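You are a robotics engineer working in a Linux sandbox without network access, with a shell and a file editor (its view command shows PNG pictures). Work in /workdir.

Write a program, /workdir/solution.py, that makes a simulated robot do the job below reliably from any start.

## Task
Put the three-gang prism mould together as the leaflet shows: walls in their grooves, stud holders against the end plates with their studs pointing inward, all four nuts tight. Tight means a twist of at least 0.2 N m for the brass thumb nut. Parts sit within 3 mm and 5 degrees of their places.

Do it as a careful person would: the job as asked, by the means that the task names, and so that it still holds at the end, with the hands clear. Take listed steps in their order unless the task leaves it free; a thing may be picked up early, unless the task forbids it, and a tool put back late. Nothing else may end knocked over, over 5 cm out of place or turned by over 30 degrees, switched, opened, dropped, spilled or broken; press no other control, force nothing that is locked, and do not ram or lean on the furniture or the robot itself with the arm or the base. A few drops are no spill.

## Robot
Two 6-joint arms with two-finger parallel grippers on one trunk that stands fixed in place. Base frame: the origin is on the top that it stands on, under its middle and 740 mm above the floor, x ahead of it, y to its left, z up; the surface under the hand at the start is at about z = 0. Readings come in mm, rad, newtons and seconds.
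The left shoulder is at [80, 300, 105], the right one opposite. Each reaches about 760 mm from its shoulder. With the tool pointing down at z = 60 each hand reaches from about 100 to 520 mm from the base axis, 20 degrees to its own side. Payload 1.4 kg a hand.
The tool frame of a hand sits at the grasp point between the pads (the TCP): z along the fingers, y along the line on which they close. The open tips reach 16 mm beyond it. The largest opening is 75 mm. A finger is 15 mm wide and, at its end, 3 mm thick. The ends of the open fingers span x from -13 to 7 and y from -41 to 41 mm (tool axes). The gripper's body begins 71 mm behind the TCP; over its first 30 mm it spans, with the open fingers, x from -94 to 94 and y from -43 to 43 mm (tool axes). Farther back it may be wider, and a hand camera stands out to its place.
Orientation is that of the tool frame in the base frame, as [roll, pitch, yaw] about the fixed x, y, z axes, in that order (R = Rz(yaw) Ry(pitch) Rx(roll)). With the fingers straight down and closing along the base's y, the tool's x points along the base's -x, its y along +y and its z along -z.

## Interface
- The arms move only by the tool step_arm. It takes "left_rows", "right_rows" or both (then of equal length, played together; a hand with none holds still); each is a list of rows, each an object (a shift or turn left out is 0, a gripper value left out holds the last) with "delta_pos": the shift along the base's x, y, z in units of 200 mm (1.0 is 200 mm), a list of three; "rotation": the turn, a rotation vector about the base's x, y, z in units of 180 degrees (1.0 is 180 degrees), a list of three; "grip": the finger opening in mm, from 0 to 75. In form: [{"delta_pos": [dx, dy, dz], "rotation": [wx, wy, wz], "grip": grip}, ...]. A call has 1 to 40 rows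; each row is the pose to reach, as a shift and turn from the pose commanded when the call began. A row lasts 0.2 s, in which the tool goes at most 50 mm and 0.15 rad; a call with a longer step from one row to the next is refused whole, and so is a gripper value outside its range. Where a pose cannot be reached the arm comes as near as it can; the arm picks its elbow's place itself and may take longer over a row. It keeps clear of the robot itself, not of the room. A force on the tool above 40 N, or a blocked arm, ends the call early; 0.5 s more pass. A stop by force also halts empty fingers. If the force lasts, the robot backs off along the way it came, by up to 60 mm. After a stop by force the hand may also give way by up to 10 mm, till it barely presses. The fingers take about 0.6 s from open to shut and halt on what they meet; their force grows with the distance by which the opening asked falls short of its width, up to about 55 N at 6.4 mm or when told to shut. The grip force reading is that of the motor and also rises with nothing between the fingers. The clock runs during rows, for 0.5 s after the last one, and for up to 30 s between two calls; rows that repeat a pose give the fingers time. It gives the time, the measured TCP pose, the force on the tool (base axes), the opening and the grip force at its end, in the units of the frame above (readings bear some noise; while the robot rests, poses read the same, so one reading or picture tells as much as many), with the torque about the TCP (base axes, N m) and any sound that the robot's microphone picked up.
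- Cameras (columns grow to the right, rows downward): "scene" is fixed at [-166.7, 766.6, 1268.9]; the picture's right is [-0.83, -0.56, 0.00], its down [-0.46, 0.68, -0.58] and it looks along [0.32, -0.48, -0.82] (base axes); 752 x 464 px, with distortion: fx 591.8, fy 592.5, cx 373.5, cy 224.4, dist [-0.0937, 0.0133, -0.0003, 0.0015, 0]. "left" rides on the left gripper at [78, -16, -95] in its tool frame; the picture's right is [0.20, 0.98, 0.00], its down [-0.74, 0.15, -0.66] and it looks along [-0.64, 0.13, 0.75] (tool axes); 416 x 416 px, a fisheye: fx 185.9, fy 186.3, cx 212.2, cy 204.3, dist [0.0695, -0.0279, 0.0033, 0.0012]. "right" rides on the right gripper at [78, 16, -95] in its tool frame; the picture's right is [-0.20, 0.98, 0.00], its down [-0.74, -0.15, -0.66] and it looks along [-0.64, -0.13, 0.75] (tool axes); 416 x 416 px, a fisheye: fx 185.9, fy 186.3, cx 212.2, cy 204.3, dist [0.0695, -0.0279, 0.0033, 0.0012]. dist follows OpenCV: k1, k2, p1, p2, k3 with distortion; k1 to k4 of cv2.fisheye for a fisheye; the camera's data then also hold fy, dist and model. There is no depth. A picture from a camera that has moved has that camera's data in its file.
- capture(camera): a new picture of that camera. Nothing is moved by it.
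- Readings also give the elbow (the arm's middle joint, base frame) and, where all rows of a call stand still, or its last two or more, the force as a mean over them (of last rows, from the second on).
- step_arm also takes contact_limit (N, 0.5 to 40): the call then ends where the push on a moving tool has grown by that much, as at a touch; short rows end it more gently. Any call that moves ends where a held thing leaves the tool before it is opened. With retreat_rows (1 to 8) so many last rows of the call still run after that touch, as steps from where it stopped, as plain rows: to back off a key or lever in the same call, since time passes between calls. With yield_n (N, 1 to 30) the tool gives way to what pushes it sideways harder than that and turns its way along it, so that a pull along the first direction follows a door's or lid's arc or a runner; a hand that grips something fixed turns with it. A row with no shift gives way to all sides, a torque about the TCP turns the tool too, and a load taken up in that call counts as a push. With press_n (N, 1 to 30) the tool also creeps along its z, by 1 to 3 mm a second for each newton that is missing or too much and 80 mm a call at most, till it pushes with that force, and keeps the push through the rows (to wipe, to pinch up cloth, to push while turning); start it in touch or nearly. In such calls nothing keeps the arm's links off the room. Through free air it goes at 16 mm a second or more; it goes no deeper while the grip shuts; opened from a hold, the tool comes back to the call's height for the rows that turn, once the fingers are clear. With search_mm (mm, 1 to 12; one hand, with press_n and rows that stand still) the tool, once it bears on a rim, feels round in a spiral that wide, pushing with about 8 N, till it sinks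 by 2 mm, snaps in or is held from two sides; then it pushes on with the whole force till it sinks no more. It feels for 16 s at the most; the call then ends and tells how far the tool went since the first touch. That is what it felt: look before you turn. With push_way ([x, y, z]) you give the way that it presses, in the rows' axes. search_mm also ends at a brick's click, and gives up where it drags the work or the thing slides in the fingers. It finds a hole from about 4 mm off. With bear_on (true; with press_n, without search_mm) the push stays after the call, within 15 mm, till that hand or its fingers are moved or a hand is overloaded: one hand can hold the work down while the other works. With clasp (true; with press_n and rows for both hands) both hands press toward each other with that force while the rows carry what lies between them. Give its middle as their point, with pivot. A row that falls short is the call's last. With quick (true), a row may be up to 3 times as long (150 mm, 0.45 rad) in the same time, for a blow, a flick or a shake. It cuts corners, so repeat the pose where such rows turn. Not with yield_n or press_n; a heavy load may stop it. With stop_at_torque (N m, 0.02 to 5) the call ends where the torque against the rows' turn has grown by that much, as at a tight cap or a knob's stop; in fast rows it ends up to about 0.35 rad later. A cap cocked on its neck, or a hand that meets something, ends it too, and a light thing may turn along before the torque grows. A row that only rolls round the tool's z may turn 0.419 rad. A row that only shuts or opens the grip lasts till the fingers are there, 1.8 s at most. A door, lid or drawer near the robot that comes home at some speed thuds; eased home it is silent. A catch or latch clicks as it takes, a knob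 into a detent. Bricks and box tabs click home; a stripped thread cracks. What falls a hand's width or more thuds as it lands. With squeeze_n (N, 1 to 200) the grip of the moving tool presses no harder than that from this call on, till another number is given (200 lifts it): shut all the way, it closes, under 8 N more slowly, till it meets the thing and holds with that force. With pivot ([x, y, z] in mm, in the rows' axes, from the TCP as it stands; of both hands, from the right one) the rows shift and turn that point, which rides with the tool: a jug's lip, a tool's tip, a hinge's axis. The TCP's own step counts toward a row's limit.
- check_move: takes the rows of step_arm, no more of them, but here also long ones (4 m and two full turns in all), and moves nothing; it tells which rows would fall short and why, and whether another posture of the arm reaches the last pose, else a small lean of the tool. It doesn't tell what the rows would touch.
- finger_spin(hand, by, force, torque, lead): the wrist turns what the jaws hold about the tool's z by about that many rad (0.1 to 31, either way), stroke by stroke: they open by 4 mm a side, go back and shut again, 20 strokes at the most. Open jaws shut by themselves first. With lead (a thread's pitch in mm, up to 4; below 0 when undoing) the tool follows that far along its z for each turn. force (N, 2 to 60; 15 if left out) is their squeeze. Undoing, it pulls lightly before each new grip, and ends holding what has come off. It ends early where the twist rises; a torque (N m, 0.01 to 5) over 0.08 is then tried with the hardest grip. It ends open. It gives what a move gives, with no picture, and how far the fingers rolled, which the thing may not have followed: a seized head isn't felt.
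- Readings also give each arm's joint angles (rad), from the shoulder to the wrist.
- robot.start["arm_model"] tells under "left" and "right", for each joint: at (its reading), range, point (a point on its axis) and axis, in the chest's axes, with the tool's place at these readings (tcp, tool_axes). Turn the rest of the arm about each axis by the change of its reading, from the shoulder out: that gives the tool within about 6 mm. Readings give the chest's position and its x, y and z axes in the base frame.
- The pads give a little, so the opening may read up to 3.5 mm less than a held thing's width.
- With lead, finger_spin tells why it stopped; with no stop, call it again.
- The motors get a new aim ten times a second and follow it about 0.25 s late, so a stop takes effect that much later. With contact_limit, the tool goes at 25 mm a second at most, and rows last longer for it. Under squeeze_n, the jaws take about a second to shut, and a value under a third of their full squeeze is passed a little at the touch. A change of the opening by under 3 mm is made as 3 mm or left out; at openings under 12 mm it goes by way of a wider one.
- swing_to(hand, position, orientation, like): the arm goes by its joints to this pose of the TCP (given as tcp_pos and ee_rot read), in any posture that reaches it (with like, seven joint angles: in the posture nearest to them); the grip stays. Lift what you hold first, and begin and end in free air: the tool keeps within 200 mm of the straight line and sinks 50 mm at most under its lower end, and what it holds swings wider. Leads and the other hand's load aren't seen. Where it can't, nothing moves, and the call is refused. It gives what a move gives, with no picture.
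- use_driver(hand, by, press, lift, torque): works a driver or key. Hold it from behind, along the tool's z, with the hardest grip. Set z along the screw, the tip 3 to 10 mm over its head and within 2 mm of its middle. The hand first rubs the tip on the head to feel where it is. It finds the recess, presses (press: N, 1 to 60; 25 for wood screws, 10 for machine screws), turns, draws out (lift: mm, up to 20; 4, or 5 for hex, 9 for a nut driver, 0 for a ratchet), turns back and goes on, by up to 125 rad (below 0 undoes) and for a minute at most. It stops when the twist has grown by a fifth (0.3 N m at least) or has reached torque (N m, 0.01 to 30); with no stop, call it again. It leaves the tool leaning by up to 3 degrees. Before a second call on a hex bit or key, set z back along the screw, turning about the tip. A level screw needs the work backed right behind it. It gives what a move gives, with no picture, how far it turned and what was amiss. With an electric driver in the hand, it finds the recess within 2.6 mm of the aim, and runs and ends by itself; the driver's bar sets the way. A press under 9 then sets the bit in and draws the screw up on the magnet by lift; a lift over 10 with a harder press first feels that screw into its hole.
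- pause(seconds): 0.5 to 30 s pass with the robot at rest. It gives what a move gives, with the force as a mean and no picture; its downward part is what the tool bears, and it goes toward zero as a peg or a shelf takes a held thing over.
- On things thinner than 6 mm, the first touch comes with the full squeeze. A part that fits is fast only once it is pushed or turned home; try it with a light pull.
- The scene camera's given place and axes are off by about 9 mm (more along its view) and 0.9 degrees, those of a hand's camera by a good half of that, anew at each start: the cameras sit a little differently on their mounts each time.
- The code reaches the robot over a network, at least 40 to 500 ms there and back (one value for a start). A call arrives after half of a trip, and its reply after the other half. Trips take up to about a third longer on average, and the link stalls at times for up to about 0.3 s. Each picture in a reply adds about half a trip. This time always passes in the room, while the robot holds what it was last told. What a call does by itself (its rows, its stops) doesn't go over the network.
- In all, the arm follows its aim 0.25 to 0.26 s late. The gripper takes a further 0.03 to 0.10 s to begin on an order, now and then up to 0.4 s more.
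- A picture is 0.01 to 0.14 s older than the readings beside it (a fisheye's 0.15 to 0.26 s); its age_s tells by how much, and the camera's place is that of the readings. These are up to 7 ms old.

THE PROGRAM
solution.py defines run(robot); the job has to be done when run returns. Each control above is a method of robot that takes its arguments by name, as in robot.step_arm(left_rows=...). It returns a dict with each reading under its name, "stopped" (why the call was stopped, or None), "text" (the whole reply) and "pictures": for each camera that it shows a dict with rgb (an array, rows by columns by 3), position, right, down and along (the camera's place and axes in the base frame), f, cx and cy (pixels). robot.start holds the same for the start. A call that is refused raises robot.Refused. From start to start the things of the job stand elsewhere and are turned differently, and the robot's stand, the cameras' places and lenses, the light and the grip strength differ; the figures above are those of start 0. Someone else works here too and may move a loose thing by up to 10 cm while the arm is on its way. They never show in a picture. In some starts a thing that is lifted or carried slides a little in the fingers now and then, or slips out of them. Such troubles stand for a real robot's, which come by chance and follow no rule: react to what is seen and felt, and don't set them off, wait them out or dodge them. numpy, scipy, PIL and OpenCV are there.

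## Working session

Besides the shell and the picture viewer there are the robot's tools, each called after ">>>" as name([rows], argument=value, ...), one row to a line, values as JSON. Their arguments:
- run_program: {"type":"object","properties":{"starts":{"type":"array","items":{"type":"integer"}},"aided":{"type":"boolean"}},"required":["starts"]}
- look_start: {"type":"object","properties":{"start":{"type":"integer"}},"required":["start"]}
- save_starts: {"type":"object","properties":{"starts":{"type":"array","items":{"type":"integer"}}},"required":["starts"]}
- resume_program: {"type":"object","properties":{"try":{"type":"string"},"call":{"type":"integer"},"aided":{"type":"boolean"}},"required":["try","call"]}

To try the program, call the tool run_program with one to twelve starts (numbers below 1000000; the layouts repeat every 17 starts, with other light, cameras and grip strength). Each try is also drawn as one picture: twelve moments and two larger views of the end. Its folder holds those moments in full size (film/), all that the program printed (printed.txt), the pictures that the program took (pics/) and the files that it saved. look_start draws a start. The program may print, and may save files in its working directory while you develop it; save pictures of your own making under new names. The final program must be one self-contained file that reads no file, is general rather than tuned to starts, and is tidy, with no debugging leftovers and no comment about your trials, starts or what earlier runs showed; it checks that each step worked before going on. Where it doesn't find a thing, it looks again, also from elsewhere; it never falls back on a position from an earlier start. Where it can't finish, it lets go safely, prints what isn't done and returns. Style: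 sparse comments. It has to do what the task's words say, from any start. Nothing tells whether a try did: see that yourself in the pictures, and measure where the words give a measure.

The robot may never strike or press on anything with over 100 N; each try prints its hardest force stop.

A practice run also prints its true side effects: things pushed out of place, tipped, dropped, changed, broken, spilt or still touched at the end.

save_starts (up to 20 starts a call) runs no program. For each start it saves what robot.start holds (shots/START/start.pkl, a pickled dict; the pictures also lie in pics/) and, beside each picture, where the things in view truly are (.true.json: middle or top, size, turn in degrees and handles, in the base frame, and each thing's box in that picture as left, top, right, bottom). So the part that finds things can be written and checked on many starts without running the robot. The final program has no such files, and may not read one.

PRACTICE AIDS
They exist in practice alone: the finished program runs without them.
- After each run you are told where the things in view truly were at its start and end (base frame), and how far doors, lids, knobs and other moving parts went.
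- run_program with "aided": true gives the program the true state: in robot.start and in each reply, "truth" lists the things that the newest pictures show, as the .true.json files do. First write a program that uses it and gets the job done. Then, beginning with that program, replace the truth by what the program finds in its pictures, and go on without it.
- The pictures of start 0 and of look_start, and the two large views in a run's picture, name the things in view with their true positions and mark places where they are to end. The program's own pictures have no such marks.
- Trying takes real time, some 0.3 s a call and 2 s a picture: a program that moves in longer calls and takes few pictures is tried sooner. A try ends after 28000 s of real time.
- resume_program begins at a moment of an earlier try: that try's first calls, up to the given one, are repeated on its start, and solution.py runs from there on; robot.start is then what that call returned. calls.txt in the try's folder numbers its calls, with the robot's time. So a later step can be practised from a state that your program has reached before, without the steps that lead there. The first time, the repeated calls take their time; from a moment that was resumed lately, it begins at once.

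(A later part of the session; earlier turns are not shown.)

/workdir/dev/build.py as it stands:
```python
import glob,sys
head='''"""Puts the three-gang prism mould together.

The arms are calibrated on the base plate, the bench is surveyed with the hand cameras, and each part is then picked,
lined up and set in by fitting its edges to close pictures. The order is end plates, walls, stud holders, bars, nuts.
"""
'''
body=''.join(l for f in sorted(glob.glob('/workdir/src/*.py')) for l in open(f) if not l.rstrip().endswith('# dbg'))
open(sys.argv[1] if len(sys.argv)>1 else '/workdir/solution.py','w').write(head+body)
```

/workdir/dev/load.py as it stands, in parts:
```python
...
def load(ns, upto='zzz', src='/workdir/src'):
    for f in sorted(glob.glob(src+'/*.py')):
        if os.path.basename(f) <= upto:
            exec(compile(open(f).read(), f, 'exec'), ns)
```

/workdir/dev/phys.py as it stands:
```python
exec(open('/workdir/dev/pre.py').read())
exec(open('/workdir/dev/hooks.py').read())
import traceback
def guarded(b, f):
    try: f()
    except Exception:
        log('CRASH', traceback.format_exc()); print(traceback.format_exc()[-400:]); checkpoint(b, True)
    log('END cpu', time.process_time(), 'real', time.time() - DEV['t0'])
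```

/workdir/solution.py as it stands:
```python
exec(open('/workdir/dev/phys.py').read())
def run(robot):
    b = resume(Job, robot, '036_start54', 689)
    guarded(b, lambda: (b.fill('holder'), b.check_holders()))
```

```bash
cd /workdir; cat src/a_geometry.py src/c_view.py
```

```text
from functools import cached_property, lru_cache
from itertools import islice, product

import cv2
import numpy as np
from scipy.spatial import ConvexHull, cKDTree
from scipy.spatial.transform import Rotation

X, Y, Z = np.eye(3)
DEG = np.pi / 180


# ---------------------------------------------------------------- geometry

def unit(v):
    return v / (np.linalg.norm(v, axis=-1, keepdims=True) + 1e-12)


def ramp(value, low, high):
    return np.clip((value - low) / (high - low), 0, 1)


def rot(vec):
    return Rotation.from_rotvec(vec).as_matrix()


def rotvec(R):
    return Rotation.from_matrix(R).as_rotvec()


def frame(pos=(0, 0, 0), turn=(0, 0, 0)):
    """A 4x4 pose from a position and a rotation vector or matrix."""
    T = np.eye(4)
    T[:3, :3] = turn if np.ndim(turn) == 2 else rot(np.array(turn, float))
    T[:3, 3] = pos
    return T


def flat_pose(x, y, z, yaw):
    return frame((x, y, z), Z * yaw)


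def inv(T):
    return frame(-T[:3, :3].T @ T[:3, 3], T[:3, :3].T)


def apply(T, points):
    """Points moved by a pose, or by each pose of a batch."""
    points = np.asarray(points, float)
    origin = T[..., :3, 3] if points.ndim == 1 or T.ndim == 2 else T[..., None, :3, 3]
    return points @ np.swapaxes(T[..., :3, :3], -1, -2) + origin


def shifted(T, d):
    T = np.array(T)
    T[..., :3, 3] += d
    return T


def turned(T, point, vec):
    """T turned about a point."""
    return frame(point, vec) @ frame(-np.asarray(point, float)) @ T


def nudged(T, d):
    """T shifted by d[:3] and turned about its own origin by d[3:], in the outer axes."""
    return frame(T[:3, 3] + d[:3], rot(d[3:]) @ T[:3, :3])


def gap(A, B):
    """The nudge that takes A to B."""
    return np.r_[B[:3, 3] - A[:3, 3], rotvec(B[:3, :3] @ A[:3, :3].T)]


def blend(A, B, t):
    return nudged(A, gap(A, B) * t)


def yaw_of(T):
    return np.arctan2(T[1, 0], T[0, 0])


def wrap(a, period=2 * np.pi):
    return (a + period / 2) % period - period / 2


def turn_angle(a, b, axis):
    """The angle about the axis that takes a towards b."""
    a = a - (a @ axis)[..., None] * axis
    b = b - (b @ axis)[..., None] * axis
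    return np.arctan2(np.cross(a, b) @ axis, np.sum(a * b, -1))


def axis_turns(axis, angles):
    K = np.cross(np.eye(3), axis)
    a = np.asarray(angles)[..., None, None]
    return np.eye(3) + np.sin(a) * K + (1 - np.cos(a)) * (K @ K)


class Chain:
    """Kinematics of one arm: a turntable, three parallel pitch joints, a yaw and a roll joint."""

    def __init__(self, model, chest):
        self.used = [i for i, a in enumerate(model["axis"]) if np.any(a)]
        pick = lambda key: np.array(model[key], float)[self.used]
        self.at, self.range = pick("at"), pick("range")
        self.axis = unit(pick("axis")) @ chest[:3, :3].T
        self.point = apply(chest, pick("point"))
        u, _, vt = np.linalg.svd(np.array(model["tool_axes"]).T)
        self.tool = chest @ frame(model["tcp"], u @ vt)
        a, p = self.axis, self.point
        self.wrist = p[5] + a[5] * ((p[4] - p[5]) @ a[5])
        self.straight = self.at[2] - turn_angle(p[2] - p[1], p[3] - p[2], a[1])

    def links(self, q):
        """The motion of each link from the model's posture; q may be a batch."""
        q = np.asarray(q, float)
        T = np.broadcast_to(np.eye(4), q.shape[:-1] + (4, 4))
        out = []
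        for j in range(6):
            S = np.zeros_like(T)
            S[..., :3, :3] = axis_turns(self.axis[j], q[..., j] - self.at[j])
            S[..., :3, 3] = self.point[j] - S[..., :3, :3] @ self.point[j]
            S[..., 3, 3] = 1
            T = T @ S
            out.append(T)
        return out

    def forward(self, q):
        return self.links(q)[-1] @ self.tool

    def joints(self, q):
        """Points on the joints' axes, and the axes."""
        links = self.links(q)
        points = [L[..., :3, :3] @ p + L[..., :3, 3] for L, p in zip(links, self.point)]
        axes = [L[..., :3, :3] @ a for L, a in zip(links, self.axis)]
        return np.stack(points, -2), np.stack(axes, -2)

    def jacobian(self, q):
        points, axes = self.joints(q)
        return np.vstack([np.cross(axes, self.forward(q)[:3, 3] - points).T, axes.T])

    def inverse(self, T):
        """Joint angles for a batch of poses, and the room left to full stretch (mm) and to the stops (rad)."""
        a, p = self.axis, self.point
        M = T @ inv(self.tool)
        R = M[..., :3, :3]
        wrist = R @ self.wrist + M[..., :3, 3]
        d1 = turn_angle(self.wrist - p[0], wrist - p[0], a[0])
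        back = axis_turns(a[0], -d1)
        R = back @ R
        wrist = (back @ (wrist - p[0])[..., None])[..., 0] + p[0]
        roll = R @ a[5]
        side = np.sign(np.cross(a[4], a[5]) @ a[1])
        d5 = side * (np.arcsin(np.clip(roll @ a[1], -1, 1)) - np.arcsin(a[5] @ a[1]))
        R5 = axis_turns(a[4], d5)
        pitch = turn_angle(R5 @ a[5], roll, a[1])
        Rp = axis_turns(a[1], pitch)
        d6 = turn_angle(a[4], np.swapaxes(Rp @ R5, -1, -2) @ R @ a[4], a[5])
        reach = wrist - Rp @ (self.wrist - p[3]) - p[1]
        upper, fore = p[2] - p[1], p[3] - p[2]
        l1, l2, r = np.linalg.norm(upper), np.linalg.norm(fore), np.linalg.norm(reach, axis=-1)
        bend0 = turn_angle(upper, fore, a[1])
        d3 = np.sign(bend0) * np.arccos(np.clip((r * r - l1 * l1 - l2 * l2) / (2 * l1 * l2), -1, 1)) - bend0
        d2 = turn_angle(upper + axis_turns(a[1], d3) @ fore, reach, a[1])
        q = self.at + np.stack([d1, d2, d3, pitch - d2 - d3, d5, d6], -1)
        middle = self.range.mean(1)
        q = middle + wrap(q - middle)
        return q, l1 + l2 - r, np.minimum(q - self.range[:, 0], self.range[:, 1] - q).min(-1)


# ---------------------------------------------------------------- pictures and edge fitting

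def sample(image, uv):
    flat = uv.reshape(-1, 2).astype(np.float32)
    pad = -len(flat) % 512
    grid = np.concatenate([flat, np.zeros((pad, 2), np.float32)]).reshape(-1, 512, 2)
    values = cv2.remap(image, grid, None, cv2.INTER_LINEAR, borderMode=cv2.BORDER_REPLICATE)
    return values.reshape((-1,) + image.shape[2:])[:len(flat)].reshape(uv.shape[:-1] + image.shape[2:])


class View:
    """A picture with its lens, its pose and a mask of the pixels that show the room."""

    def __init__(self, picture):
        self.rgb = np.asarray(picture["rgb"])
        self.fisheye = picture.get("model") == "fisheye"
        self.focal = np.array([picture["f"], picture.get("fy", picture["f"])])
        self.centre = np.array([picture["cx"], picture["cy"]])
        self.dist = np.array(picture.get("dist", np.zeros(5)), float)
        u, _, vt = np.linalg.svd(np.stack([picture["right"], picture["down"], picture["along"]], 1))
        self.pose = frame(picture["position"], u @ vt)
        h, w = self.rgb.shape[:2]
        self.mask = np.zeros((h, w), np.uint8)
        self.mask[3:-3, 3:-3] = 1
        if self.fisheye:
            v, u = np.mgrid[:h, :w]
            self.mask &= np.hypot(u - self.centre[0], v - self.centre[1]) < 1.13 * self.focal[0]
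        self.clear, self.open, self.hand = self.mask, self.mask, []

    def project(self, P):
        """Pixels of points given in the camera's frame."""
        x, y, z, k = P[..., 0], P[..., 1], P[..., 2], self.dist
        if self.fisheye:
            r = np.hypot(x, y) + 1e-9
            angle = np.minimum(np.arctan2(r, z), 1.6)
            t = angle * angle
            scale = angle * (1 + t * (k[0] + t * (k[1] + t * (k[2] + t * k[3])))) / r
            return np.stack([x * scale, y * scale], -1) * self.focal + self.centre
        a, b = np.clip(x / np.maximum(z, 1), -1.2, 1.2), np.clip(y / np.maximum(z, 1), -1.2, 1.2)
        t = a * a + b * b
        scale = 1 + t * (k[0] + t * (k[1] + t * k[4]))
        return np.stack([a * scale + 2 * k[2] * a * b + k[3] * (t + 2 * a * a),
                         b * scale + 2 * k[3] * a * b + k[2] * (t + 2 * b * b)], -1) * self.focal + self.centre

    def pixels(self, points):
        return self.project(apply(inv(self.pose), points))

    def rays(self, uv):
        """Unit directions, in the camera's frame, of pixels."""
        uv = np.asarray(uv, float)
        guess = (uv - self.centre) / self.focal
        for _ in range(8):
            r = np.linalg.norm(guess, axis=-1, keepdims=True) + 1e-9
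            ray = np.concatenate([guess * np.sin(r) / r, np.cos(r)] if self.fisheye else [guess, np.ones_like(r)], -1)
            guess = guess + (uv - self.project(100 * ray)) / self.focal
        return unit(ray)

    def shows(self, uv, mask):
        h, w = mask.shape
        u, v = np.rint(uv[..., 0]).astype(int), np.rint(uv[..., 1]).astype(int)
        return mask[np.clip(v, 0, h - 1), np.clip(u, 0, w - 1)] > 0

    def sees(self, points):
        """Which points lie in the picture and not behind the hand."""
        P = apply(inv(self.pose), points)
        uv = self.project(P)
        seen = self.shows(uv, self.mask) & (P[:, 2] > 0)
        for planes in self.hand:
            doubt = np.flatnonzero(seen & ~self.shows(uv, self.clear))
            rate = P[doubt] @ planes[:, :3].T
            t = (1.2 - planes[:, 3]) / np.where(np.abs(rate) < 1e-9, 1e-9, rate)
            enter, leave = np.where(rate < 0, t, 0).max(1), np.where(rate < 0, 1, t).min(1)
            seen[doubt] = enter > np.minimum(leave, 1)
        return seen

    @lru_cache(4)
    def image(self):
        return self.rgb.astype(np.float32)

    @cached_property
    def ridges(self):
        """Thinned edges as vectors at twice their angle."""
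        image = cv2.GaussianBlur(self.image(), (0, 0), 0.8)
        gx, gy = [steps(cv2.Sobel(image, -1, dx, 1 - dx, scale=1 / 8), image) for dx in (1, 0)]
        xx, xy, yy = np.sum(gx * gx, -1), np.sum(gx * gy, -1), np.sum(gy * gy, -1)
        level = cv2.blur(image.mean(-1), (9, 9)) / 100 + 0.2
        strength, angle = np.sqrt(np.hypot(xx - yy, 2 * xy) / level), np.arctan2(2 * xy, xx - yy)
        grid = np.stack(np.meshgrid(*[np.arange(n, dtype=np.float32) for n in strength.shape[::-1]]), -1)
        across = np.stack([np.cos(angle / 2), np.sin(angle / 2)], -1)
        ridge = np.maximum(*[cv2.remap(strength, grid + s * across, None, cv2.INTER_LINEAR) for s in (-1, 1)]) <= strength
        return ((clearness(strength) * ridge * self.mask)[..., None] * np.stack([np.cos(angle), np.sin(angle)], -1)).astype(np.float16)

    @lru_cache(16)
    def field(self, blur):
        return cv2.GaussianBlur(self.ridges.astype(np.float32), (0, 0), blur) * (2.5 * blur)

    @cached_property
    def tints(self):
        r, g, b = np.moveaxis(np.log(cv2.GaussianBlur(self.image(), (0, 0), 0.8) + 6), -1, 0)
        lit = self.mask > 0
        warm, yellow = r - b, g - 0.46 * r - 0.54 * b
        warm, yellow = warm - np.percentile(warm[lit], 15), yellow - np.median(yellow[lit])
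        grey, top = ramp(warm, 0.48, 0.22) * ramp(warm, -0.4, -0.2), np.median(np.r_[warm[lit & (warm > 0.3)], 0.6])
        tints = dict(steel=grey, blue=ramp(warm, -0.2, -0.45), brass=ramp(yellow, 0.09, 0.2) * ramp(warm, 0.3, 0.5),
                     wood=ramp(warm - top, 0.03, 0.2), white=grey * ramp(g - np.median(g[lit]), 0.15, 0.45))
        return {material: np.rint(255 * tint).astype(np.uint8) for material, tint in tints.items()}

    @lru_cache(8)
    def colour(self, material):
        """From 0 to 1, how well each pixel shows this material."""
        return self.tints[material] / np.float32(255)

    def match(self, blur, uv, normal):
        """How well the picture shows edges with these normals at these pixels: about 1 on a clear edge."""
        found = sample(self.field(blur), uv)
        return np.minimum(found[..., 0] * (normal[..., 0] ** 2 - normal[..., 1] ** 2) + found[..., 1] * 2 * normal[..., 0] * normal[..., 1], 1)


def steps(change, colour):
    """A change of colour, weighted so that a change of tint counts more than one of light."""
    light = change.mean(-1, keepdims=True)
    return np.concatenate([light, 1.15 * (change - light * colour / (colour.mean(-1, keepdims=True) + 5))], -1)


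def clearness(strength):
    return strength ** 2 / (strength ** 2 + 4.0 ** 2)


class Edges:
    """The edges of some parts as a view should show them, and the steps in colour found across them."""
    STEP = 0.5

    def __init__(self, view, parts, others, pivot):
        eye = view.pose[:3, 3]
        columns = []
        for shape, T in parts:
            P, tangent, tags, weight = shape.edges_from(apply(inv(T), eye))
            columns.append((apply(T, P), tangent @ T[:3, :3].T, tags, weight))
        P, tangent, tags, weight = [np.concatenate(c) for c in zip(*columns)]
        keep = view.sees(P)
        for shape, T in list(parts) + list(others):
            if len(shape.boxes):
                keep[keep] = ~blocked(apply(inv(T), P[keep]), apply(inv(T), eye), shape.boxes)
        P, tangent, tags = P[keep], tangent[keep], tags[keep]
        uv = view.pixels(P)
        slope = np.stack([view.pixels(P + 0.01 * e) - uv for e in (X, Y, Z)], -1) / 0.01
        along = np.einsum("nij,nj->ni", slope, tangent)
        stretch = np.linalg.norm(along, axis=1)
        along = unit(along)
        normal = along[:, ::-1] * (1, -1)
        self.view, self.points, self.tags, self.uv, self.normal, self.stretch = view, P, tags, uv, normal, stretch
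        self.motion = np.concatenate([slope, np.cross((P - pivot)[:, None], slope)], -1)
        self.jacobian = np.einsum("ni,nij->nj", normal, self.motion)
        self.offsets = np.arange(-5, 5.01, self.STEP)
        if not len(P):
            self.strength = np.zeros((0, len(self.offsets)))
            self.weight = np.zeros(0)
            return
        line = uv[:, None] + self.offsets[:, None] * normal[:, None]
        spread = np.clip(stretch, 0.7, 1.5)[:, None, None] * along[:, None]
        spread[tags == "hole"] *= 0.5
        profile = sum(sample(view.image(), line + s * spread) for s in (-1, 0, 1)) / 3
        profile = cv2.GaussianBlur(profile, (7, 1), 1.0)
        change = steps(np.gradient(profile, self.STEP, axis=1), profile)
        level = np.sqrt(profile.mean(-1).mean(-1, keepdims=True) / 100 + 0.2)
        self.strength = np.linalg.norm(change, axis=-1) / level * view.shows(line, view.mask)
        self.weight = weight[keep] * np.clip(stretch * 1.2, 0.05, 1) * self.apart()

    def apart(self):
        """Low for samples that run too close beside another edge to be told from it."""
        _, near = cKDTree(self.uv).query(self.uv, [k + 1 for k in range(min(14, len(self.uv)))])
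        d = self.uv[near] - self.uv[:, None]
        across = np.abs(np.sum(d * self.normal[:, None], -1))
        beside = np.sum(d * d, -1) - across ** 2 < (2.2 * np.maximum(self.stretch, 0.5)[:, None]) ** 2
        beside &= (np.abs(np.sum(self.normal[near] * self.normal[:, None], -1)) > 0.8) & (across > 0.45)
        nearest = np.where(beside, across, 9).min(1)
        return np.clip((nearest - 1.5) / 2.5, 0.1, 1)

    def peaks(self, count=4):
        """Offsets and strengths of the strongest steps across each sample."""
        s = self.strength
        mid, left, right = s[:, 1:-1], s[:, :-2], s[:, 2:]
        height = np.where((mid >= left) & (mid > right) & (left > 0) & (right > 0), mid, 0)
        place = self.offsets[1:-1] + self.STEP * 0.5 * (left - right) / np.minimum(left - 2 * mid + right, -1e-6)
        best = np.argsort(-height, 1)[:, :count]
        return np.take_along_axis(place, best, 1), np.take_along_axis(height, best, 1)


def search(edges, spread, rng):
    """Distinct nudges from a normal prior, best first, that lay the edges on those of their pictures."""
    n = spread.shape[1]
    total = sum(e.weight.sum() for e in edges)
    picks = [(e, rng.choice(len(e.uv), 1 + int(160 * e.weight.sum() / total), p=e.weight / e.weight.sum())) for e in edges if len(e.uv)]
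    J = np.concatenate([e.jacobian[i] for e, i in picks]) @ spread
    metric = J.T @ J / len(J)

    def score(tries, blur):
        found = [e.view.match(blur, e.uv[i] + (tries @ (e.motion[i] @ spread).reshape(-1, n).T).reshape(len(tries), -1, 2), e.normal[i])
                 for e, i in picks]
        return np.concatenate(found, 1).mean(1) - 0.005 * np.sum(tries * tries, 1)

    size = np.sqrt(np.trace(metric))
    blurs = [b for b in (6.0, 3.5, 2.0) if b < size / 2.2] + [1.2, 1.2, 1.2]
    kept = rng.normal(size=(int(np.clip(150 * size, 400, 2500)), n)) * 1.2
    kept = kept[np.argsort(-score(kept, blurs[0]))[:40]]
    for blur, count in zip(blurs, np.geomspace(36, 12, len(blurs)).astype(int)):
        stride = np.linalg.cholesky(np.linalg.inv(metric * n / (1.3 * blur) ** 2 + 3 * np.eye(n)))
        tries = kept[:, None] + (rng.normal(size=(len(kept), 24, n)) * np.linspace(0, 1.5, 24)[:, None]) @ stride.T
        scores = score(tries.reshape(-1, n), blur).reshape(len(kept), -1)
        kept = tries[np.arange(len(kept)), scores.argmax(1)][np.argsort(-scores.max(1))[:count]]
    distinct = []
    for u in kept:
        if all((u - v) @ metric @ (u - v) > 1.0 for v in distinct):
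            distinct.append(u)
    return [spread @ u for u in distinct]


class Fit:
    """Moves parts as one body, within a prior given as a 6 x n square root of a covariance, onto a picture's edges."""

    def __init__(self, views, parts, spread, pivot, others=(), seek=3):
        self.pivot, self.spread = np.array(pivot, float), spread
        self.look = lambda: [Edges(v, [(s, self.moved(T)) for s, T in parts], others, self.pivot + self.nudge[:3]) for v in views]
        self.nudge = np.zeros(6)
        self.support = self.seen = 0.0
        self.merit = -1.0
        self.info = np.zeros((6, 6))
        self.edges = self.look()
        if sum(len(e.uv) for e in self.edges) < 8:
            return
        best = dict(vars(self))
        for self.nudge in search(self.edges, spread, np.random.default_rng(0))[:seek] if seek else [self.nudge]:
            if self.settle() and self.merit > best["merit"]:
                best = dict(vars(self))
            if best["support"] > 0.9:
                break
        vars(self).update(best)

    def settle(self):
        for widths in ((1.6, 1.3, 1.1), (1.0, 0.8, 0.7)):
            self.edges = self.look()
            if sum(len(e.uv) for e in self.edges) < 8:
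                return False
            self.refine(widths)
        return True

    def moved(self, T):
        centre = frame(self.pivot)
        return nudged(centre, self.nudge) @ inv(centre) @ T

    def refine(self, widths):
        edges = [e for e in self.edges if len(e.uv)]
        J = np.concatenate([e.jacobian for e in edges])
        weight = np.concatenate([e.weight for e in edges])
        place, height = [np.concatenate(c) for c in zip(*[e.peaks() for e in edges])]
        rows, step = np.arange(len(J)), np.zeros(6)
        A = J @ self.spread
        now = np.linalg.lstsq(self.spread, self.nudge, rcond=None)[0]
        for width in np.repeat(widths, 2):
            miss = place - (J @ step)[:, None]
            trust = clearness(height) / (1 + (miss / width) ** 2) ** 2
            best = np.argmax(trust * (0.5 + height / (height.max(1, keepdims=True) + 1e-6)), 1)
            w = weight * trust[rows, best] / 0.8 ** 2
            u = np.linalg.solve(A.T @ (w[:, None] * A) + np.eye(len(now)), A.T @ (w * place[rows, best]) - now)
            step = self.spread @ u
        self.nudge = np.r_[self.nudge[:3] + step[:3], rotvec(rot(step[3:]) @ rot(self.nudge[3:]))]
        self.info = J.T @ (w[:, None] * J)
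        self.miss = miss[rows, best]
        self.hit = (np.abs(self.miss) < 1.0) * np.clip(height[rows, best] / 2.0 - 0.5, 0, 1)
        self.tags = np.concatenate([e.tags for e in edges])
        self.points = np.concatenate([e.points for e in edges])
        self.weight = weight
        self.seen = weight.sum()
        self.support = weight @ self.hit / self.seen
        self.merit = weight @ (self.hit * clearness(height[rows, best]) * (1 - self.miss ** 2 / 2)) / self.seen - 0.005 * np.sum((now + u) ** 2)


def prior(shift, turn):
    """Independent standard deviations in mm and degrees, each one number or three."""
    sigma = np.r_[np.ones(3) * shift, np.ones(3) * turn * DEG]
    return np.diag(sigma)[:, sigma > 0]


def about(spread, pivot, other):
    """A prior about one pivot as one about another."""
    return np.vstack([spread[:3] + np.cross(spread[3:].T, np.subtract(other, pivot)).T, spread[3:]])


def joined(*spreads):
    """The prior of the sum of independent nudges."""
    values, vectors = np.linalg.eigh(sum(s @ s.T for s in spreads))
    return (vectors * np.sqrt(np.maximum(values, 0)))[:, values > 1e-10]


def mask_hand(view, mount, opening):
    """Takes the hand's own fingers and body out of the view's mask, and notes how far off they are."""
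    hulls = [finger_points(h, side, opening) for h in FINGER_HULLS for side in (-1, 1)] + [np.array(RAIL, float)]
    hulls.append(np.array([(x, y, z) for x in (-75, -12) for y in (-30, 30) for z in (-90, -200)], float))
    hidden = np.zeros_like(view.mask)
    for corners in hulls:
        corners = apply(inv(mount), corners)
        t = np.linspace(0, 1, 4)[:, None, None, None]
        uv = view.project((corners[:, None] * t + corners * (1 - t)).reshape(-1, 3))
        cv2.fillConvexPoly(hidden, cv2.convexHull(np.rint(uv).astype(np.int32)), 1)
        view.hand.append(ConvexHull(corners).equations)
    view.clear = view.mask & (1 - cv2.dilate(hidden, cv2.getStructuringElement(cv2.MORPH_ELLIPSE, (7, 7))))
```

```bash
cd /workdir; cp -r src tmp/src_042; python3 dev/build.py; python3 - <<'EOF'
import ast,re,builtins
s=open('/workdir/solution.py').read()
t=ast.parse(s)
names=[n.id for n in ast.walk(t) if isinstance(n,ast.Name)]
attrs=[n.attr for n in ast.walk(t) if isinstance(n,ast.Attribute)]
defs=[n.name for n in ast.walk(t) if isinstance(n,(ast.FunctionDef,ast.ClassDef))]
print('unused defs',[d for d in defs if d not in names and d not in attrs and not d.startswith('__')])
stores={n.id for n in ast.walk(t) if isinstance(n,ast.Name) and isinstance(n.ctx,ast.Store)}
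loads={n.id for n in ast.walk(t) if isinstance(n,ast.Name) and isinstance(n.ctx,ast.Load)}
args={a.arg for n in ast.walk(t) if isinstance(n,ast.arguments) for a in n.args+n.kwonlyargs+([n.vararg] if n.vararg else [])+([n.kwarg] if n.kwarg else [])}
imps={a.asname or a.name for n in ast.walk(t) if isinstance(n,(ast.Import,ast.ImportFrom)) for a in n.names}
exc={n.name for n in ast.walk(t) if isinstance(n,ast.ExceptHandler)}
print('undefined',loads-stores-args-imps-set(defs)-set(dir(builtins))-exc)
print('never loaded',stores-loads, imps-loads)
sa={n.attr for n in ast.walk(t) if isinstance(n,ast.Attribute) and isinstance(n.ctx,ast.Store)}
la={n.attr for n in ast.walk(t) if isinstance(n,ast.Attribute) and isinstance(n.ctx,ast.Load)}
print('attrs never loaded',sa-la)
for f in ast.walk(t):
    if isinstance(f,ast.FunctionDef):
        st={n.id for n in ast.walk(f) if isinstance(n,ast.Name) and isinstance(n.ctx,ast.Store)}|{a.arg for a in f.args.args}
        lo={n.id for n in ast.walk(f) if isinstance(n,ast.Name) and isinstance(n.ctx,ast.Load)}
        if st-lo-{'_','self'}: print(f.name,st-lo-{'_','self'})
EOF
nproc
```

```text
unused defs []
undefined set()
never loaded {'push', '_', 'STEP'} set()
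attrs never loaded set()
calibrate {'attempt'}
review {'seen'}
insert {'push', 'attempt'}
plan {'cost'}
plan_tow {'cost'}
2
```

>>> run_program(starts=[62,63,67,69])

```text
start 62: the program ran to its end; ended at 1967 s after 1103 calls; force stops 0; side effects: none; picture: runs/042_start62/film.png
truly, at the start (base frame, mm): studded base plate middle [399.0, -50.0, 34.0], turned -93.0 degrees; grooved end plate middle [155.0, 475.0, 20.0], turned 120.0 degrees; grooved end plate middle [344.0, 411.0, 20.0], turned 72.0 degrees; mould wall middle [247.0, 160.0, 20.0], turned -89.0 degrees; mould wall middle [304.0, 224.0, 20.0], turned -95.0 degrees; mould wall middle [356.0, 232.0, 20.0], turned 84.0 degrees; mould wall middle [405.0, 225.0, 20.0], turned -86.0 degrees; brass stud holder middle [269.0, -234.0, 28.0], turned -93.0 degrees; brass stud holder middle [266.0, -294.0, 28.0], turned -93.0 degrees; brass stud holder middle [263.0, -353.0, 28.0], turned -93.0 degrees; brass stud holder middle [342.0, -222.0, 28.0], turned 87.0 degrees; brass stud holder middle [339.0, -282.0, 28.0], turned 87.0 degrees; brass stud holder middle [336.0, -342.0, 28.0], turned 87.0 degrees; blue clamp bar middle [198.0, -532.0, 5.0], turned 170.0 degrees; blue clamp bar middle [468.0, -459.0, 5.0], turned 124.0 degrees; brass thumb nut middle [95.0, -10.0, 8.0], turned -70.0 degrees
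truly, at the end (base frame, mm): studded base plate middle [400.0, -50.0, 34.0], turned -93.0 degrees; grooved end plate middle [395.0, -145.0, 30.0], turned -93.0 degrees; grooved end plate middle [405.0, 44.0, 30.0], turned 87.0 degrees; mould wall middle [475.0, -55.0, 30.0], turned -93.0 degrees; mould wall middle [425.0, -52.0, 30.0], turned -93.0 degrees; mould wall middle [375.0, -49.0, 30.0], turned 87.0 degrees; mould wall middle [325.0, -46.0, 30.0], turned -93.0 degrees; brass stud holder middle [453.0, 23.0, 30.0], turned -93.0 degrees; brass stud holder middle [404.0, 26.0, 30.0], turned -93.0 degrees; brass stud holder middle [354.0, 28.0, 30.0], turned -93.0 degrees; brass stud holder middle [346.0, -124.0, 30.0], turned 87.0 degrees; brass stud holder middle [447.0, -129.0, 30.0], turned 87.0 degrees; brass stud holder middle [395.0, -126.0, 30.0], turned 87.0 degrees; blue clamp bar middle [405.0, 45.0, 55.0], turned -92.0 degrees; blue clamp bar middle [396.0, -145.0, 55.0], turned 88.0 degrees; brass thumb nut middle [445.0, -147.0, 68.0], turned -102.0 degrees
The mould is put together and its four nuts are tight.

start 63: the program ran to its end; ended at 2244 s after 1253 calls; force stops 0; side effects: none; picture: runs/042_start63/film.png
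truly, at the start (base frame, mm): studded base plate middle [399.0, -29.0, 34.0], turned -90.0 degrees; grooved end plate middle [263.0, 463.0, 20.0], turned 73.0 degrees; grooved end plate middle [248.0, 401.0, 20.0], turned 91.0 degrees; mould wall middle [221.0, 121.0, 20.0], turned -102.0 degrees; mould wall middle [297.0, 205.0, 20.0], turned -74.0 degrees; mould wall middle [376.0, 207.0, 20.0], turned -81.0 degrees; mould wall middle [491.0, 263.0, 20.0], turned 97.0 degrees; brass stud holder middle [306.0, -194.0, 24.0], turned -5.0 degrees; brass stud holder middle [304.0, -307.0, 28.0], turned -96.0 degrees; brass stud holder middle [297.0, -366.0, 28.0], turned -96.0 degrees; brass stud holder middle [423.0, -205.0, 20.0], turned 149.0 degrees; brass stud holder middle [377.0, -300.0, 28.0], turned 84.0 degrees; brass stud holder middle [415.0, -363.0, 24.0], turned 87.0 degrees; blue clamp bar middle [258.0, -534.0, 5.0], turned -125.0 degrees; blue clamp bar middle [224.0, -288.0, 5.0], turned -176.0 degrees; brass thumb nut middle [77.0, 23.0, 8.0], turned 45.0 degrees
truly, at the end (base frame, mm): studded base plate middle [399.0, -29.0, 34.0], turned -90.0 degrees; grooved end plate middle [398.0, -124.0, 30.0], turned -90.0 degrees; grooved end plate middle [400.0, 66.0, 30.0], turned 90.0 degrees; mould wall middle [424.0, -29.0, 30.0], turned -91.0 degrees; mould wall middle [474.0, -29.0, 30.0], turned -90.0 degrees; mould wall middle [374.0, -29.0, 30.0], turned -90.0 degrees; mould wall middle [324.0, -29.0, 30.0], turned 90.0 degrees; brass stud holder middle [349.0, -105.0, 30.0], turned 90.0 degrees; brass stud holder middle [450.0, 47.0, 30.0], turned -90.0 degrees; brass stud holder middle [350.0, 47.0, 30.0], turned -90.0 degrees; brass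 stud holder middle [399.0, -105.0, 30.0], turned 90.0 degrees; brass stud holder middle [400.0, 47.0, 30.0], turned -90.0 degrees; brass stud holder middle [448.0, -105.0, 30.0], turned 90.0 degrees; blue clamp bar middle [400.0, 66.0, 55.0], turned -90.0 degrees; blue clamp bar middle [399.0, -124.0, 55.0], turned -90.0 degrees; brass thumb nut middle [448.0, -124.0, 68.0], turned -34.0 degrees
The mould is put together and its four nuts are tight.

start 67: the program ran to its end; ended at 1959 s after 1098 calls; force stops 0; side effects: none; picture: runs/042_start67/film.png
truly, at the start (base frame, mm): studded base plate middle [379.0, -35.0, 34.0], turned -85.0 degrees; grooved end plate middle [150.0, 479.0, 20.0], turned -137.0 degrees; grooved end plate middle [343.0, 395.0, 20.0], turned 109.0 degrees; mould wall middle [206.0, 256.0, 20.0], turned -85.0 degrees; mould wall middle [302.0, 229.0, 20.0], turned -77.0 degrees; mould wall middle [358.0, 240.0, 20.0], turned -89.0 degrees; mould wall middle [492.0, 314.0, 20.0], turned -16.0 degrees; brass stud holder middle [268.0, -239.0, 28.0], turned -86.0 degrees; brass stud holder middle [272.0, -299.0, 28.0], turned -86.0 degrees; brass stud holder middle [277.0, -358.0, 28.0], turned -86.0 degrees; brass stud holder middle [339.0, -219.0, 28.0], turned 94.0 degrees; brass stud holder middle [343.0, -279.0, 28.0], turned 94.0 degrees; brass stud holder middle [347.0, -338.0, 28.0], turned 94.0 degrees; blue clamp bar middle [516.0, -392.0, 5.0], turned 122.0 degrees; blue clamp bar middle [82.0, -424.0, 5.0], turned 100.0 degrees; brass thumb nut middle [64.0, 105.0, 8.0], turned 67.0 degrees
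truly, at the end (base frame, mm): studded base plate middle [379.0, -34.0, 34.0], turned -85.0 degrees; grooved end plate middle [387.0, -129.0, 30.0], turned -85.0 degrees; grooved end plate middle [371.0, 60.0, 30.0], turned 95.0 degrees; mould wall middle [304.0, -41.0, 30.0], turned -85.0 degrees; mould wall middle [454.0, -28.0, 30.0], turned -85.0 degrees; mould wall middle [354.0, -37.0, 30.0], turned -85.0 degrees; mould wall middle [404.0, -32.0, 30.0], turned -85.0 degrees; brass stud holder middle [323.0, 37.0, 30.0], turned -85.0 degrees; brass stud holder middle [372.0, 41.0, 30.0], turned -85.0 degrees; brass stud holder middle [385.0, -110.0, 30.0], turned 95.0 degrees; brass stud holder middle [436.0, -106.0, 30.0], turned 95.0 degrees; brass stud holder middle [336.0, -115.0, 30.0], turned 95.0 degrees; blue clamp bar middle [371.0, 60.0, 55.0], turned 96.0 degrees; blue clamp bar middle [389.0, -130.0, 55.0], turned -85.0 degrees; brass thumb nut middle [437.0, -124.0, 68.0], turned 1.0 degrees; brass thumb nut middle [321.0, 56.0, 68.0], turned -50.0 degrees
The mould is put together and its four nuts are tight.

start 69: the program ran to its end; ended at 927 s after 446 calls; force stops 0; side effects: none; picture: runs/042_start69/film.png
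truly, at the start (base frame, mm): studded base plate middle [401.0, 137.0, 34.0], turned -139.0 degrees; grooved end plate middle [713.0, 519.0, 20.0], turned 61.0 degrees; grooved end plate middle [693.0, 444.0, 20.0], turned 49.0 degrees; mould wall middle [492.0, 458.0, 20.0], turned -155.0 degrees; mould wall middle [546.0, 399.0, 20.0], turned -136.0 degrees; mould wall middle [567.0, 313.0, 20.0], turned -132.0 degrees; mould wall middle [715.0, 258.0, 20.0], turned 168.0 degrees; brass stud holder middle [137.0, 232.0, 20.0], turned 159.0 degrees; brass stud holder middle [149.0, 12.0, 28.0], turned -139.0 degrees; brass stud holder middle [104.0, -28.0, 28.0], turned -139.0 degrees; brass stud holder middle [253.0, 6.0, 28.0], turned 41.0 degrees; brass stud holder middle [207.0, -33.0, 28.0], turned 41.0 degrees; brass stud holder middle [162.0, -72.0, 28.0], turned 41.0 degrees; blue clamp bar middle [189.0, -180.0, 5.0], turned 141.0 degrees; blue clamp bar middle [-41.0, -87.0, 5.0], turned 45.0 degrees; brass thumb nut middle [345.0, 411.0, 8.0], turned 59.0 degrees
truly, at the end (base frame, mm): studded base plate middle [401.0, 137.0, 34.0], turned -139.0 degrees; grooved end plate middle [329.0, 75.0, 30.0], turned -139.0 degrees; grooved end plate middle [473.0, 199.0, 30.0], turned 41.0 degrees; mould wall middle [453.0, 464.0, 5.0], turned -147.0 degrees; mould wall middle [451.0, 81.0, 30.0], turned -139.0 degrees; mould wall middle [418.0, 118.0, 30.0], turned -139.0 degrees; mould wall middle [385.0, 156.0, 30.0], turned -139.0 degrees; brass stud holder middle [137.0, 232.0, 20.0], turned 159.0 degrees; brass stud holder middle [149.0, 12.0, 28.0], turned -139.0 degrees; brass stud holder middle [104.0, -28.0, 28.0], turned -139.0 degrees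; brass stud holder middle [253.0, 6.0, 28.0], turned 41.0 degrees; brass stud holder middle [207.0, -33.0, 28.0], turned 41.0 degrees; brass stud holder middle [162.0, -72.0, 28.0], turned 41.0 degrees; blue clamp bar middle [189.0, -180.0, 5.0], turned 141.0 degrees; blue clamp bar middle [-41.0, -87.0, 5.0], turned 45.0 degrees; brass thumb nut middle [345.0, 411.0, 8.0], turned 59.0 degrees
The mould is not finished: there is no wall in sight that can be brought to its place.
Not in place: 1 x wall
Not in place: 6 x stud holder
Not in place: 2 x clamp bar
Not in place and tight: 4 x thumb nut
```

```bash
cd /workdir; ls runs/042_start69 runs/042_start69/film | head -40; ls runs/042_start69/pics | wc -l; sed -n '1,5p' runs/042_start69/calls.txt | cut -c1-200; wc -l runs/042_start69/calls.txt
```

```text
runs/042_start69:
calls.txt
film
film.png
pics
printed.txt
solution.py

runs/042_start69/film:
00_0s.png
01_31s.png
02_58s.png
03_101s.png
04_131s.png
05_220s.png
06_283s.png
07_396s.png
08_492s.png
09_682s.png
10_828s.png
11_927s.png
300
1 2.5 s step_arm
2 2.6 s capture
3 5.3 s step_arm
4 7.2 s step_arm
5 7.4 s capture
446 runs/042_start69/calls.txt
```

View /workdir/runs/042_start69/film.png

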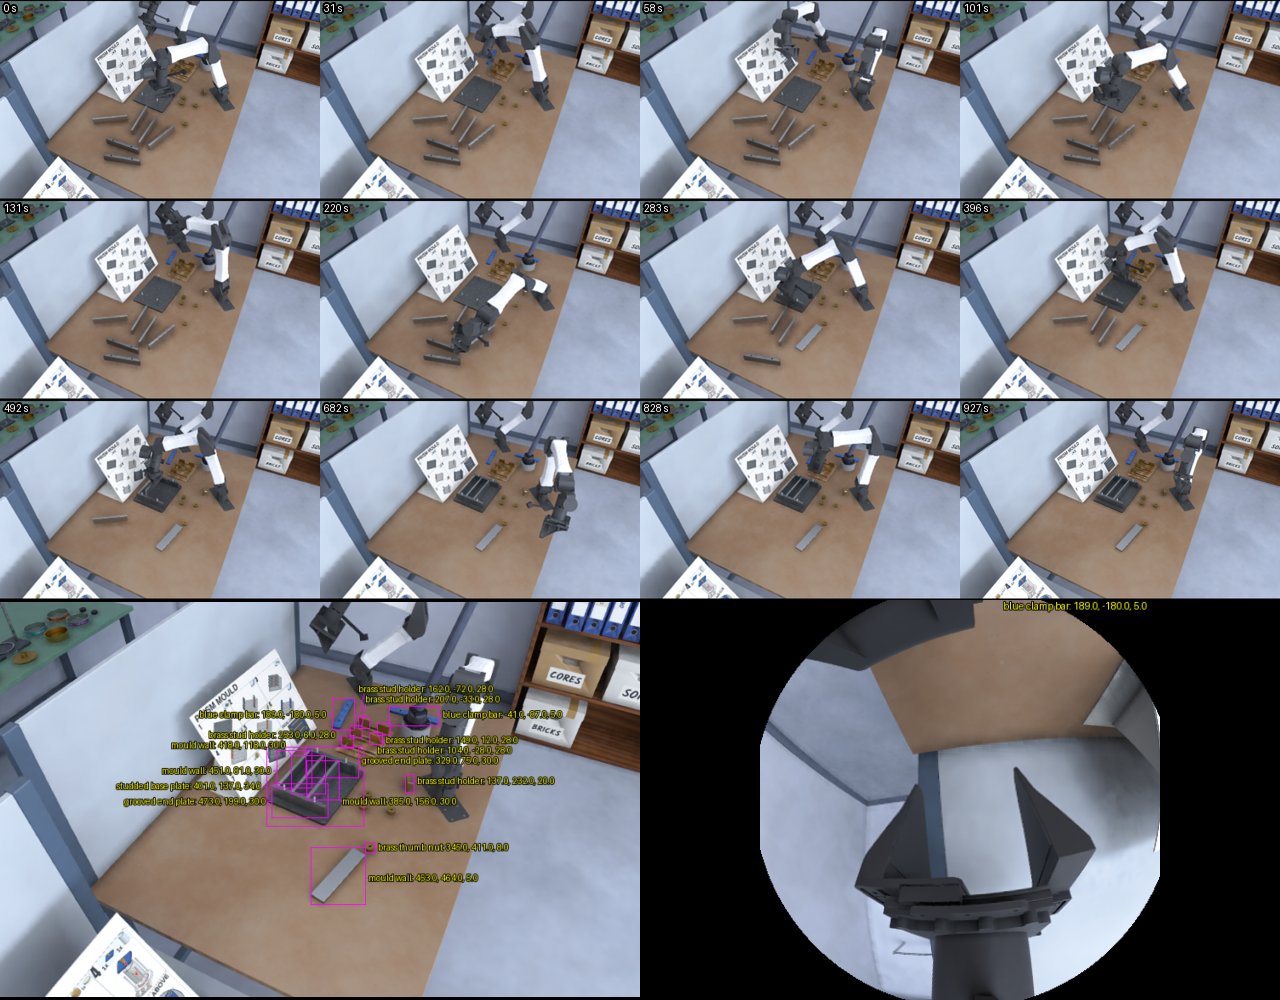

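```bash
cd /workdir; awk '$2>205 && $2<290' runs/042_start69/calls.txt | cut -c1-120 | tr '\n' ';'; echo; ls runs/042_start69/pics | tr '\n' ' ' | cut -c1-3000
```

```text
86 207.6 s step_arm;87 209.5 s step_arm;88 212.5 s step_arm;89 216.5 s step_arm;90 218.2 s step_arm;91 218.3 s capture;92 219.7 s step_arm;93 219.9 s capture;94 221.8 s step_arm;95 222.9 s step_arm;96 224.0 s step_arm;97 224.2 s capture;98 225.7 s step_arm;99 226.8 s step_arm;100 227.9 s step_arm;101 228.1 s capture;102 229.5 s step_arm;103 236.7 s step_arm;104 237.8 s step_arm;105 238.9 s step_arm;106 240.0 s step_arm;107 241.9 s step_arm;108 243.9 s step_arm;109 244.9 s step_arm;110 247.1 s step_arm;111 248.2 s step_arm;112 248.4 s capture;113 249.8 s step_arm;114 249.9 s capture;115 252.0 s step_arm;116 253.1 s step_arm;117 254.2 s step_arm;118 254.4 s capture;119 255.7 s step_arm;120 258.2 s step_arm;121 258.4 s capture;122 260.1 s step_arm;123 264.3 s step_arm;124 264.4 s capture;125 266.8 s step_arm;126 267.0 s capture;127 269.3 s step_arm;128 269.5 s capture;129 271.8 s step_arm;130 272.0 s capture;131 274.3 s step_arm;132 274.5 s capture;133 282.8 s step_arm;134 283.7 s swing_to;135 283.9 s capture;136 285.2 s step_arm;137 287.4 s step_arm;138 287.5 s capture;
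000_left.json 000_left.png 000_right.json 000_right.png 000_scene.json 000_scene.png 002_left.json 002_left.png 006_right.json 006_right.png 011_scene.json 011_scene.png 016_left.json 016_left.png 018_left.json 018_left.png 021_left.json 021_left.png 024_left.json 024_left.png 026_left.json 026_left.png 029_left.json 029_left.png 031_left.json 031_left.png 034_left.json 034_left.png 041_right.json 041_right.png 043_right.json 043_right.png 046_right.json 046_right.png 048_right.json 048_right.png 051_right.json 051_right.png 053_right.json 053_right.png 056_right.json 056_right.png 058_right.json 058_right.png 061_right.json 061_right.png 063_right.json 063_right.png 067_left.json 067_left.png 070_left.json 070_left.png 072_left.json 072_left.png 075_left.json 075_left.png 078_left.json 078_left.png 080_left.json 080_left.png 083_left.json 083_left.png 086_left.json 086_left.png 092_right.json 092_right.png 097_right.json 097_right.png 103_left.json 103_left.png 108_left.json 108_left.png 115_left.json 115_left.png 118_left.json 118_left.png 122_left.json 122_left.png 126_left.json 126_left.png 138_left.json 138_left.png 141_left.json 141_left.png 145_left.json 145_left.png 148_left.json 148_left.png 152_left.json 152_left.png 154_left.json 154_left.png 156_left.json 156_left.png 158_left.json 158_left.png 160_left.json 160_left.png 164_left.json 164_left.png 167_left.json 167_left.png 172_left.json 172_left.png 175_left.json 175_left.png 179_left.json 179_left.png 191_left.json 191_left.png 193_left.json 193_left.png 198_left.json 198_left.png 201_left.json 201_left.png 205_left.json 205_left.png 217_left.json 217_left.png 219_left.json 219_left.png 224_left.json 224_left.png 227_left.json 227_left.png 230_left.json 230_left.png 232_left.json 232_left.png 234_left.json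 234_left.png 236_left.json 236_left.png 240_left.json 240_left.png 243_left.json 243_left.png 248_left.json 248_left.png 250_left.json 250_left.png 253_left.json 253_left.png 256_left.json 256_left.png 260_left.json 260_left.png 263_left.json 263_left.png 267_left.json 267_left.png 269_left.json 269_left.png 271_left.json 271_left.png 274_left.json 274_left.png 276_left.json 276_left.png 278_left.json 278_left.png 281_left.json 281_left.png 284_left.json 284_left.png 290_left.json 290_left.png 292_left.json 292_left.png 296_left.json 296_left.png 299_left.json 299_left.png 303_left.json 303_left.png 305_left.json 305_left.png 307_left.json 307_left.png 310_left.json 310_left.png 312_left.json 312_left.png 314_left.json 314_left.png 317_left.json 317_left.png 320_left.json 320_left.png 326_left.json 326_left.png 328_left.json 328_left.png 332_left.json 332_left.png 336_left.json 336_left.png 346_left.json 346_left.png 348_left.json 348_left.png 351_left.json 351_left.png 354_left.json 354_left.png 358_left.json 358_left.png 360_left.json 360_left.png 362_left.json 362_left.png 366_left.json 366_left.png 369_left.json 369_left.png 371_left.json 371_left.png 373_left.json 373_left.pn
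```

```bash
cd /workdir; python3 - <<'EOF'
import cv2,numpy as np,json
ims=[]
for n in (103,108,115,118,122,126,138,141,145):
    im=cv2.imread('runs/042_start69/pics/%03d_left.png'%n); j=json.load(open('runs/042_start69/pics/%03d_left.json'%n))
    cv2.putText(im,'%d %s'%(n,np.round(j['position']).astype(int)),(5,15),0,0.5,(0,255,255),1); ims.append(im)
cv2.imwrite('tmp/a.png',np.vstack([np.hstack(ims[i:i+3]) for i in (0,3,6)]))
EOF
```

```text
(no output)
```

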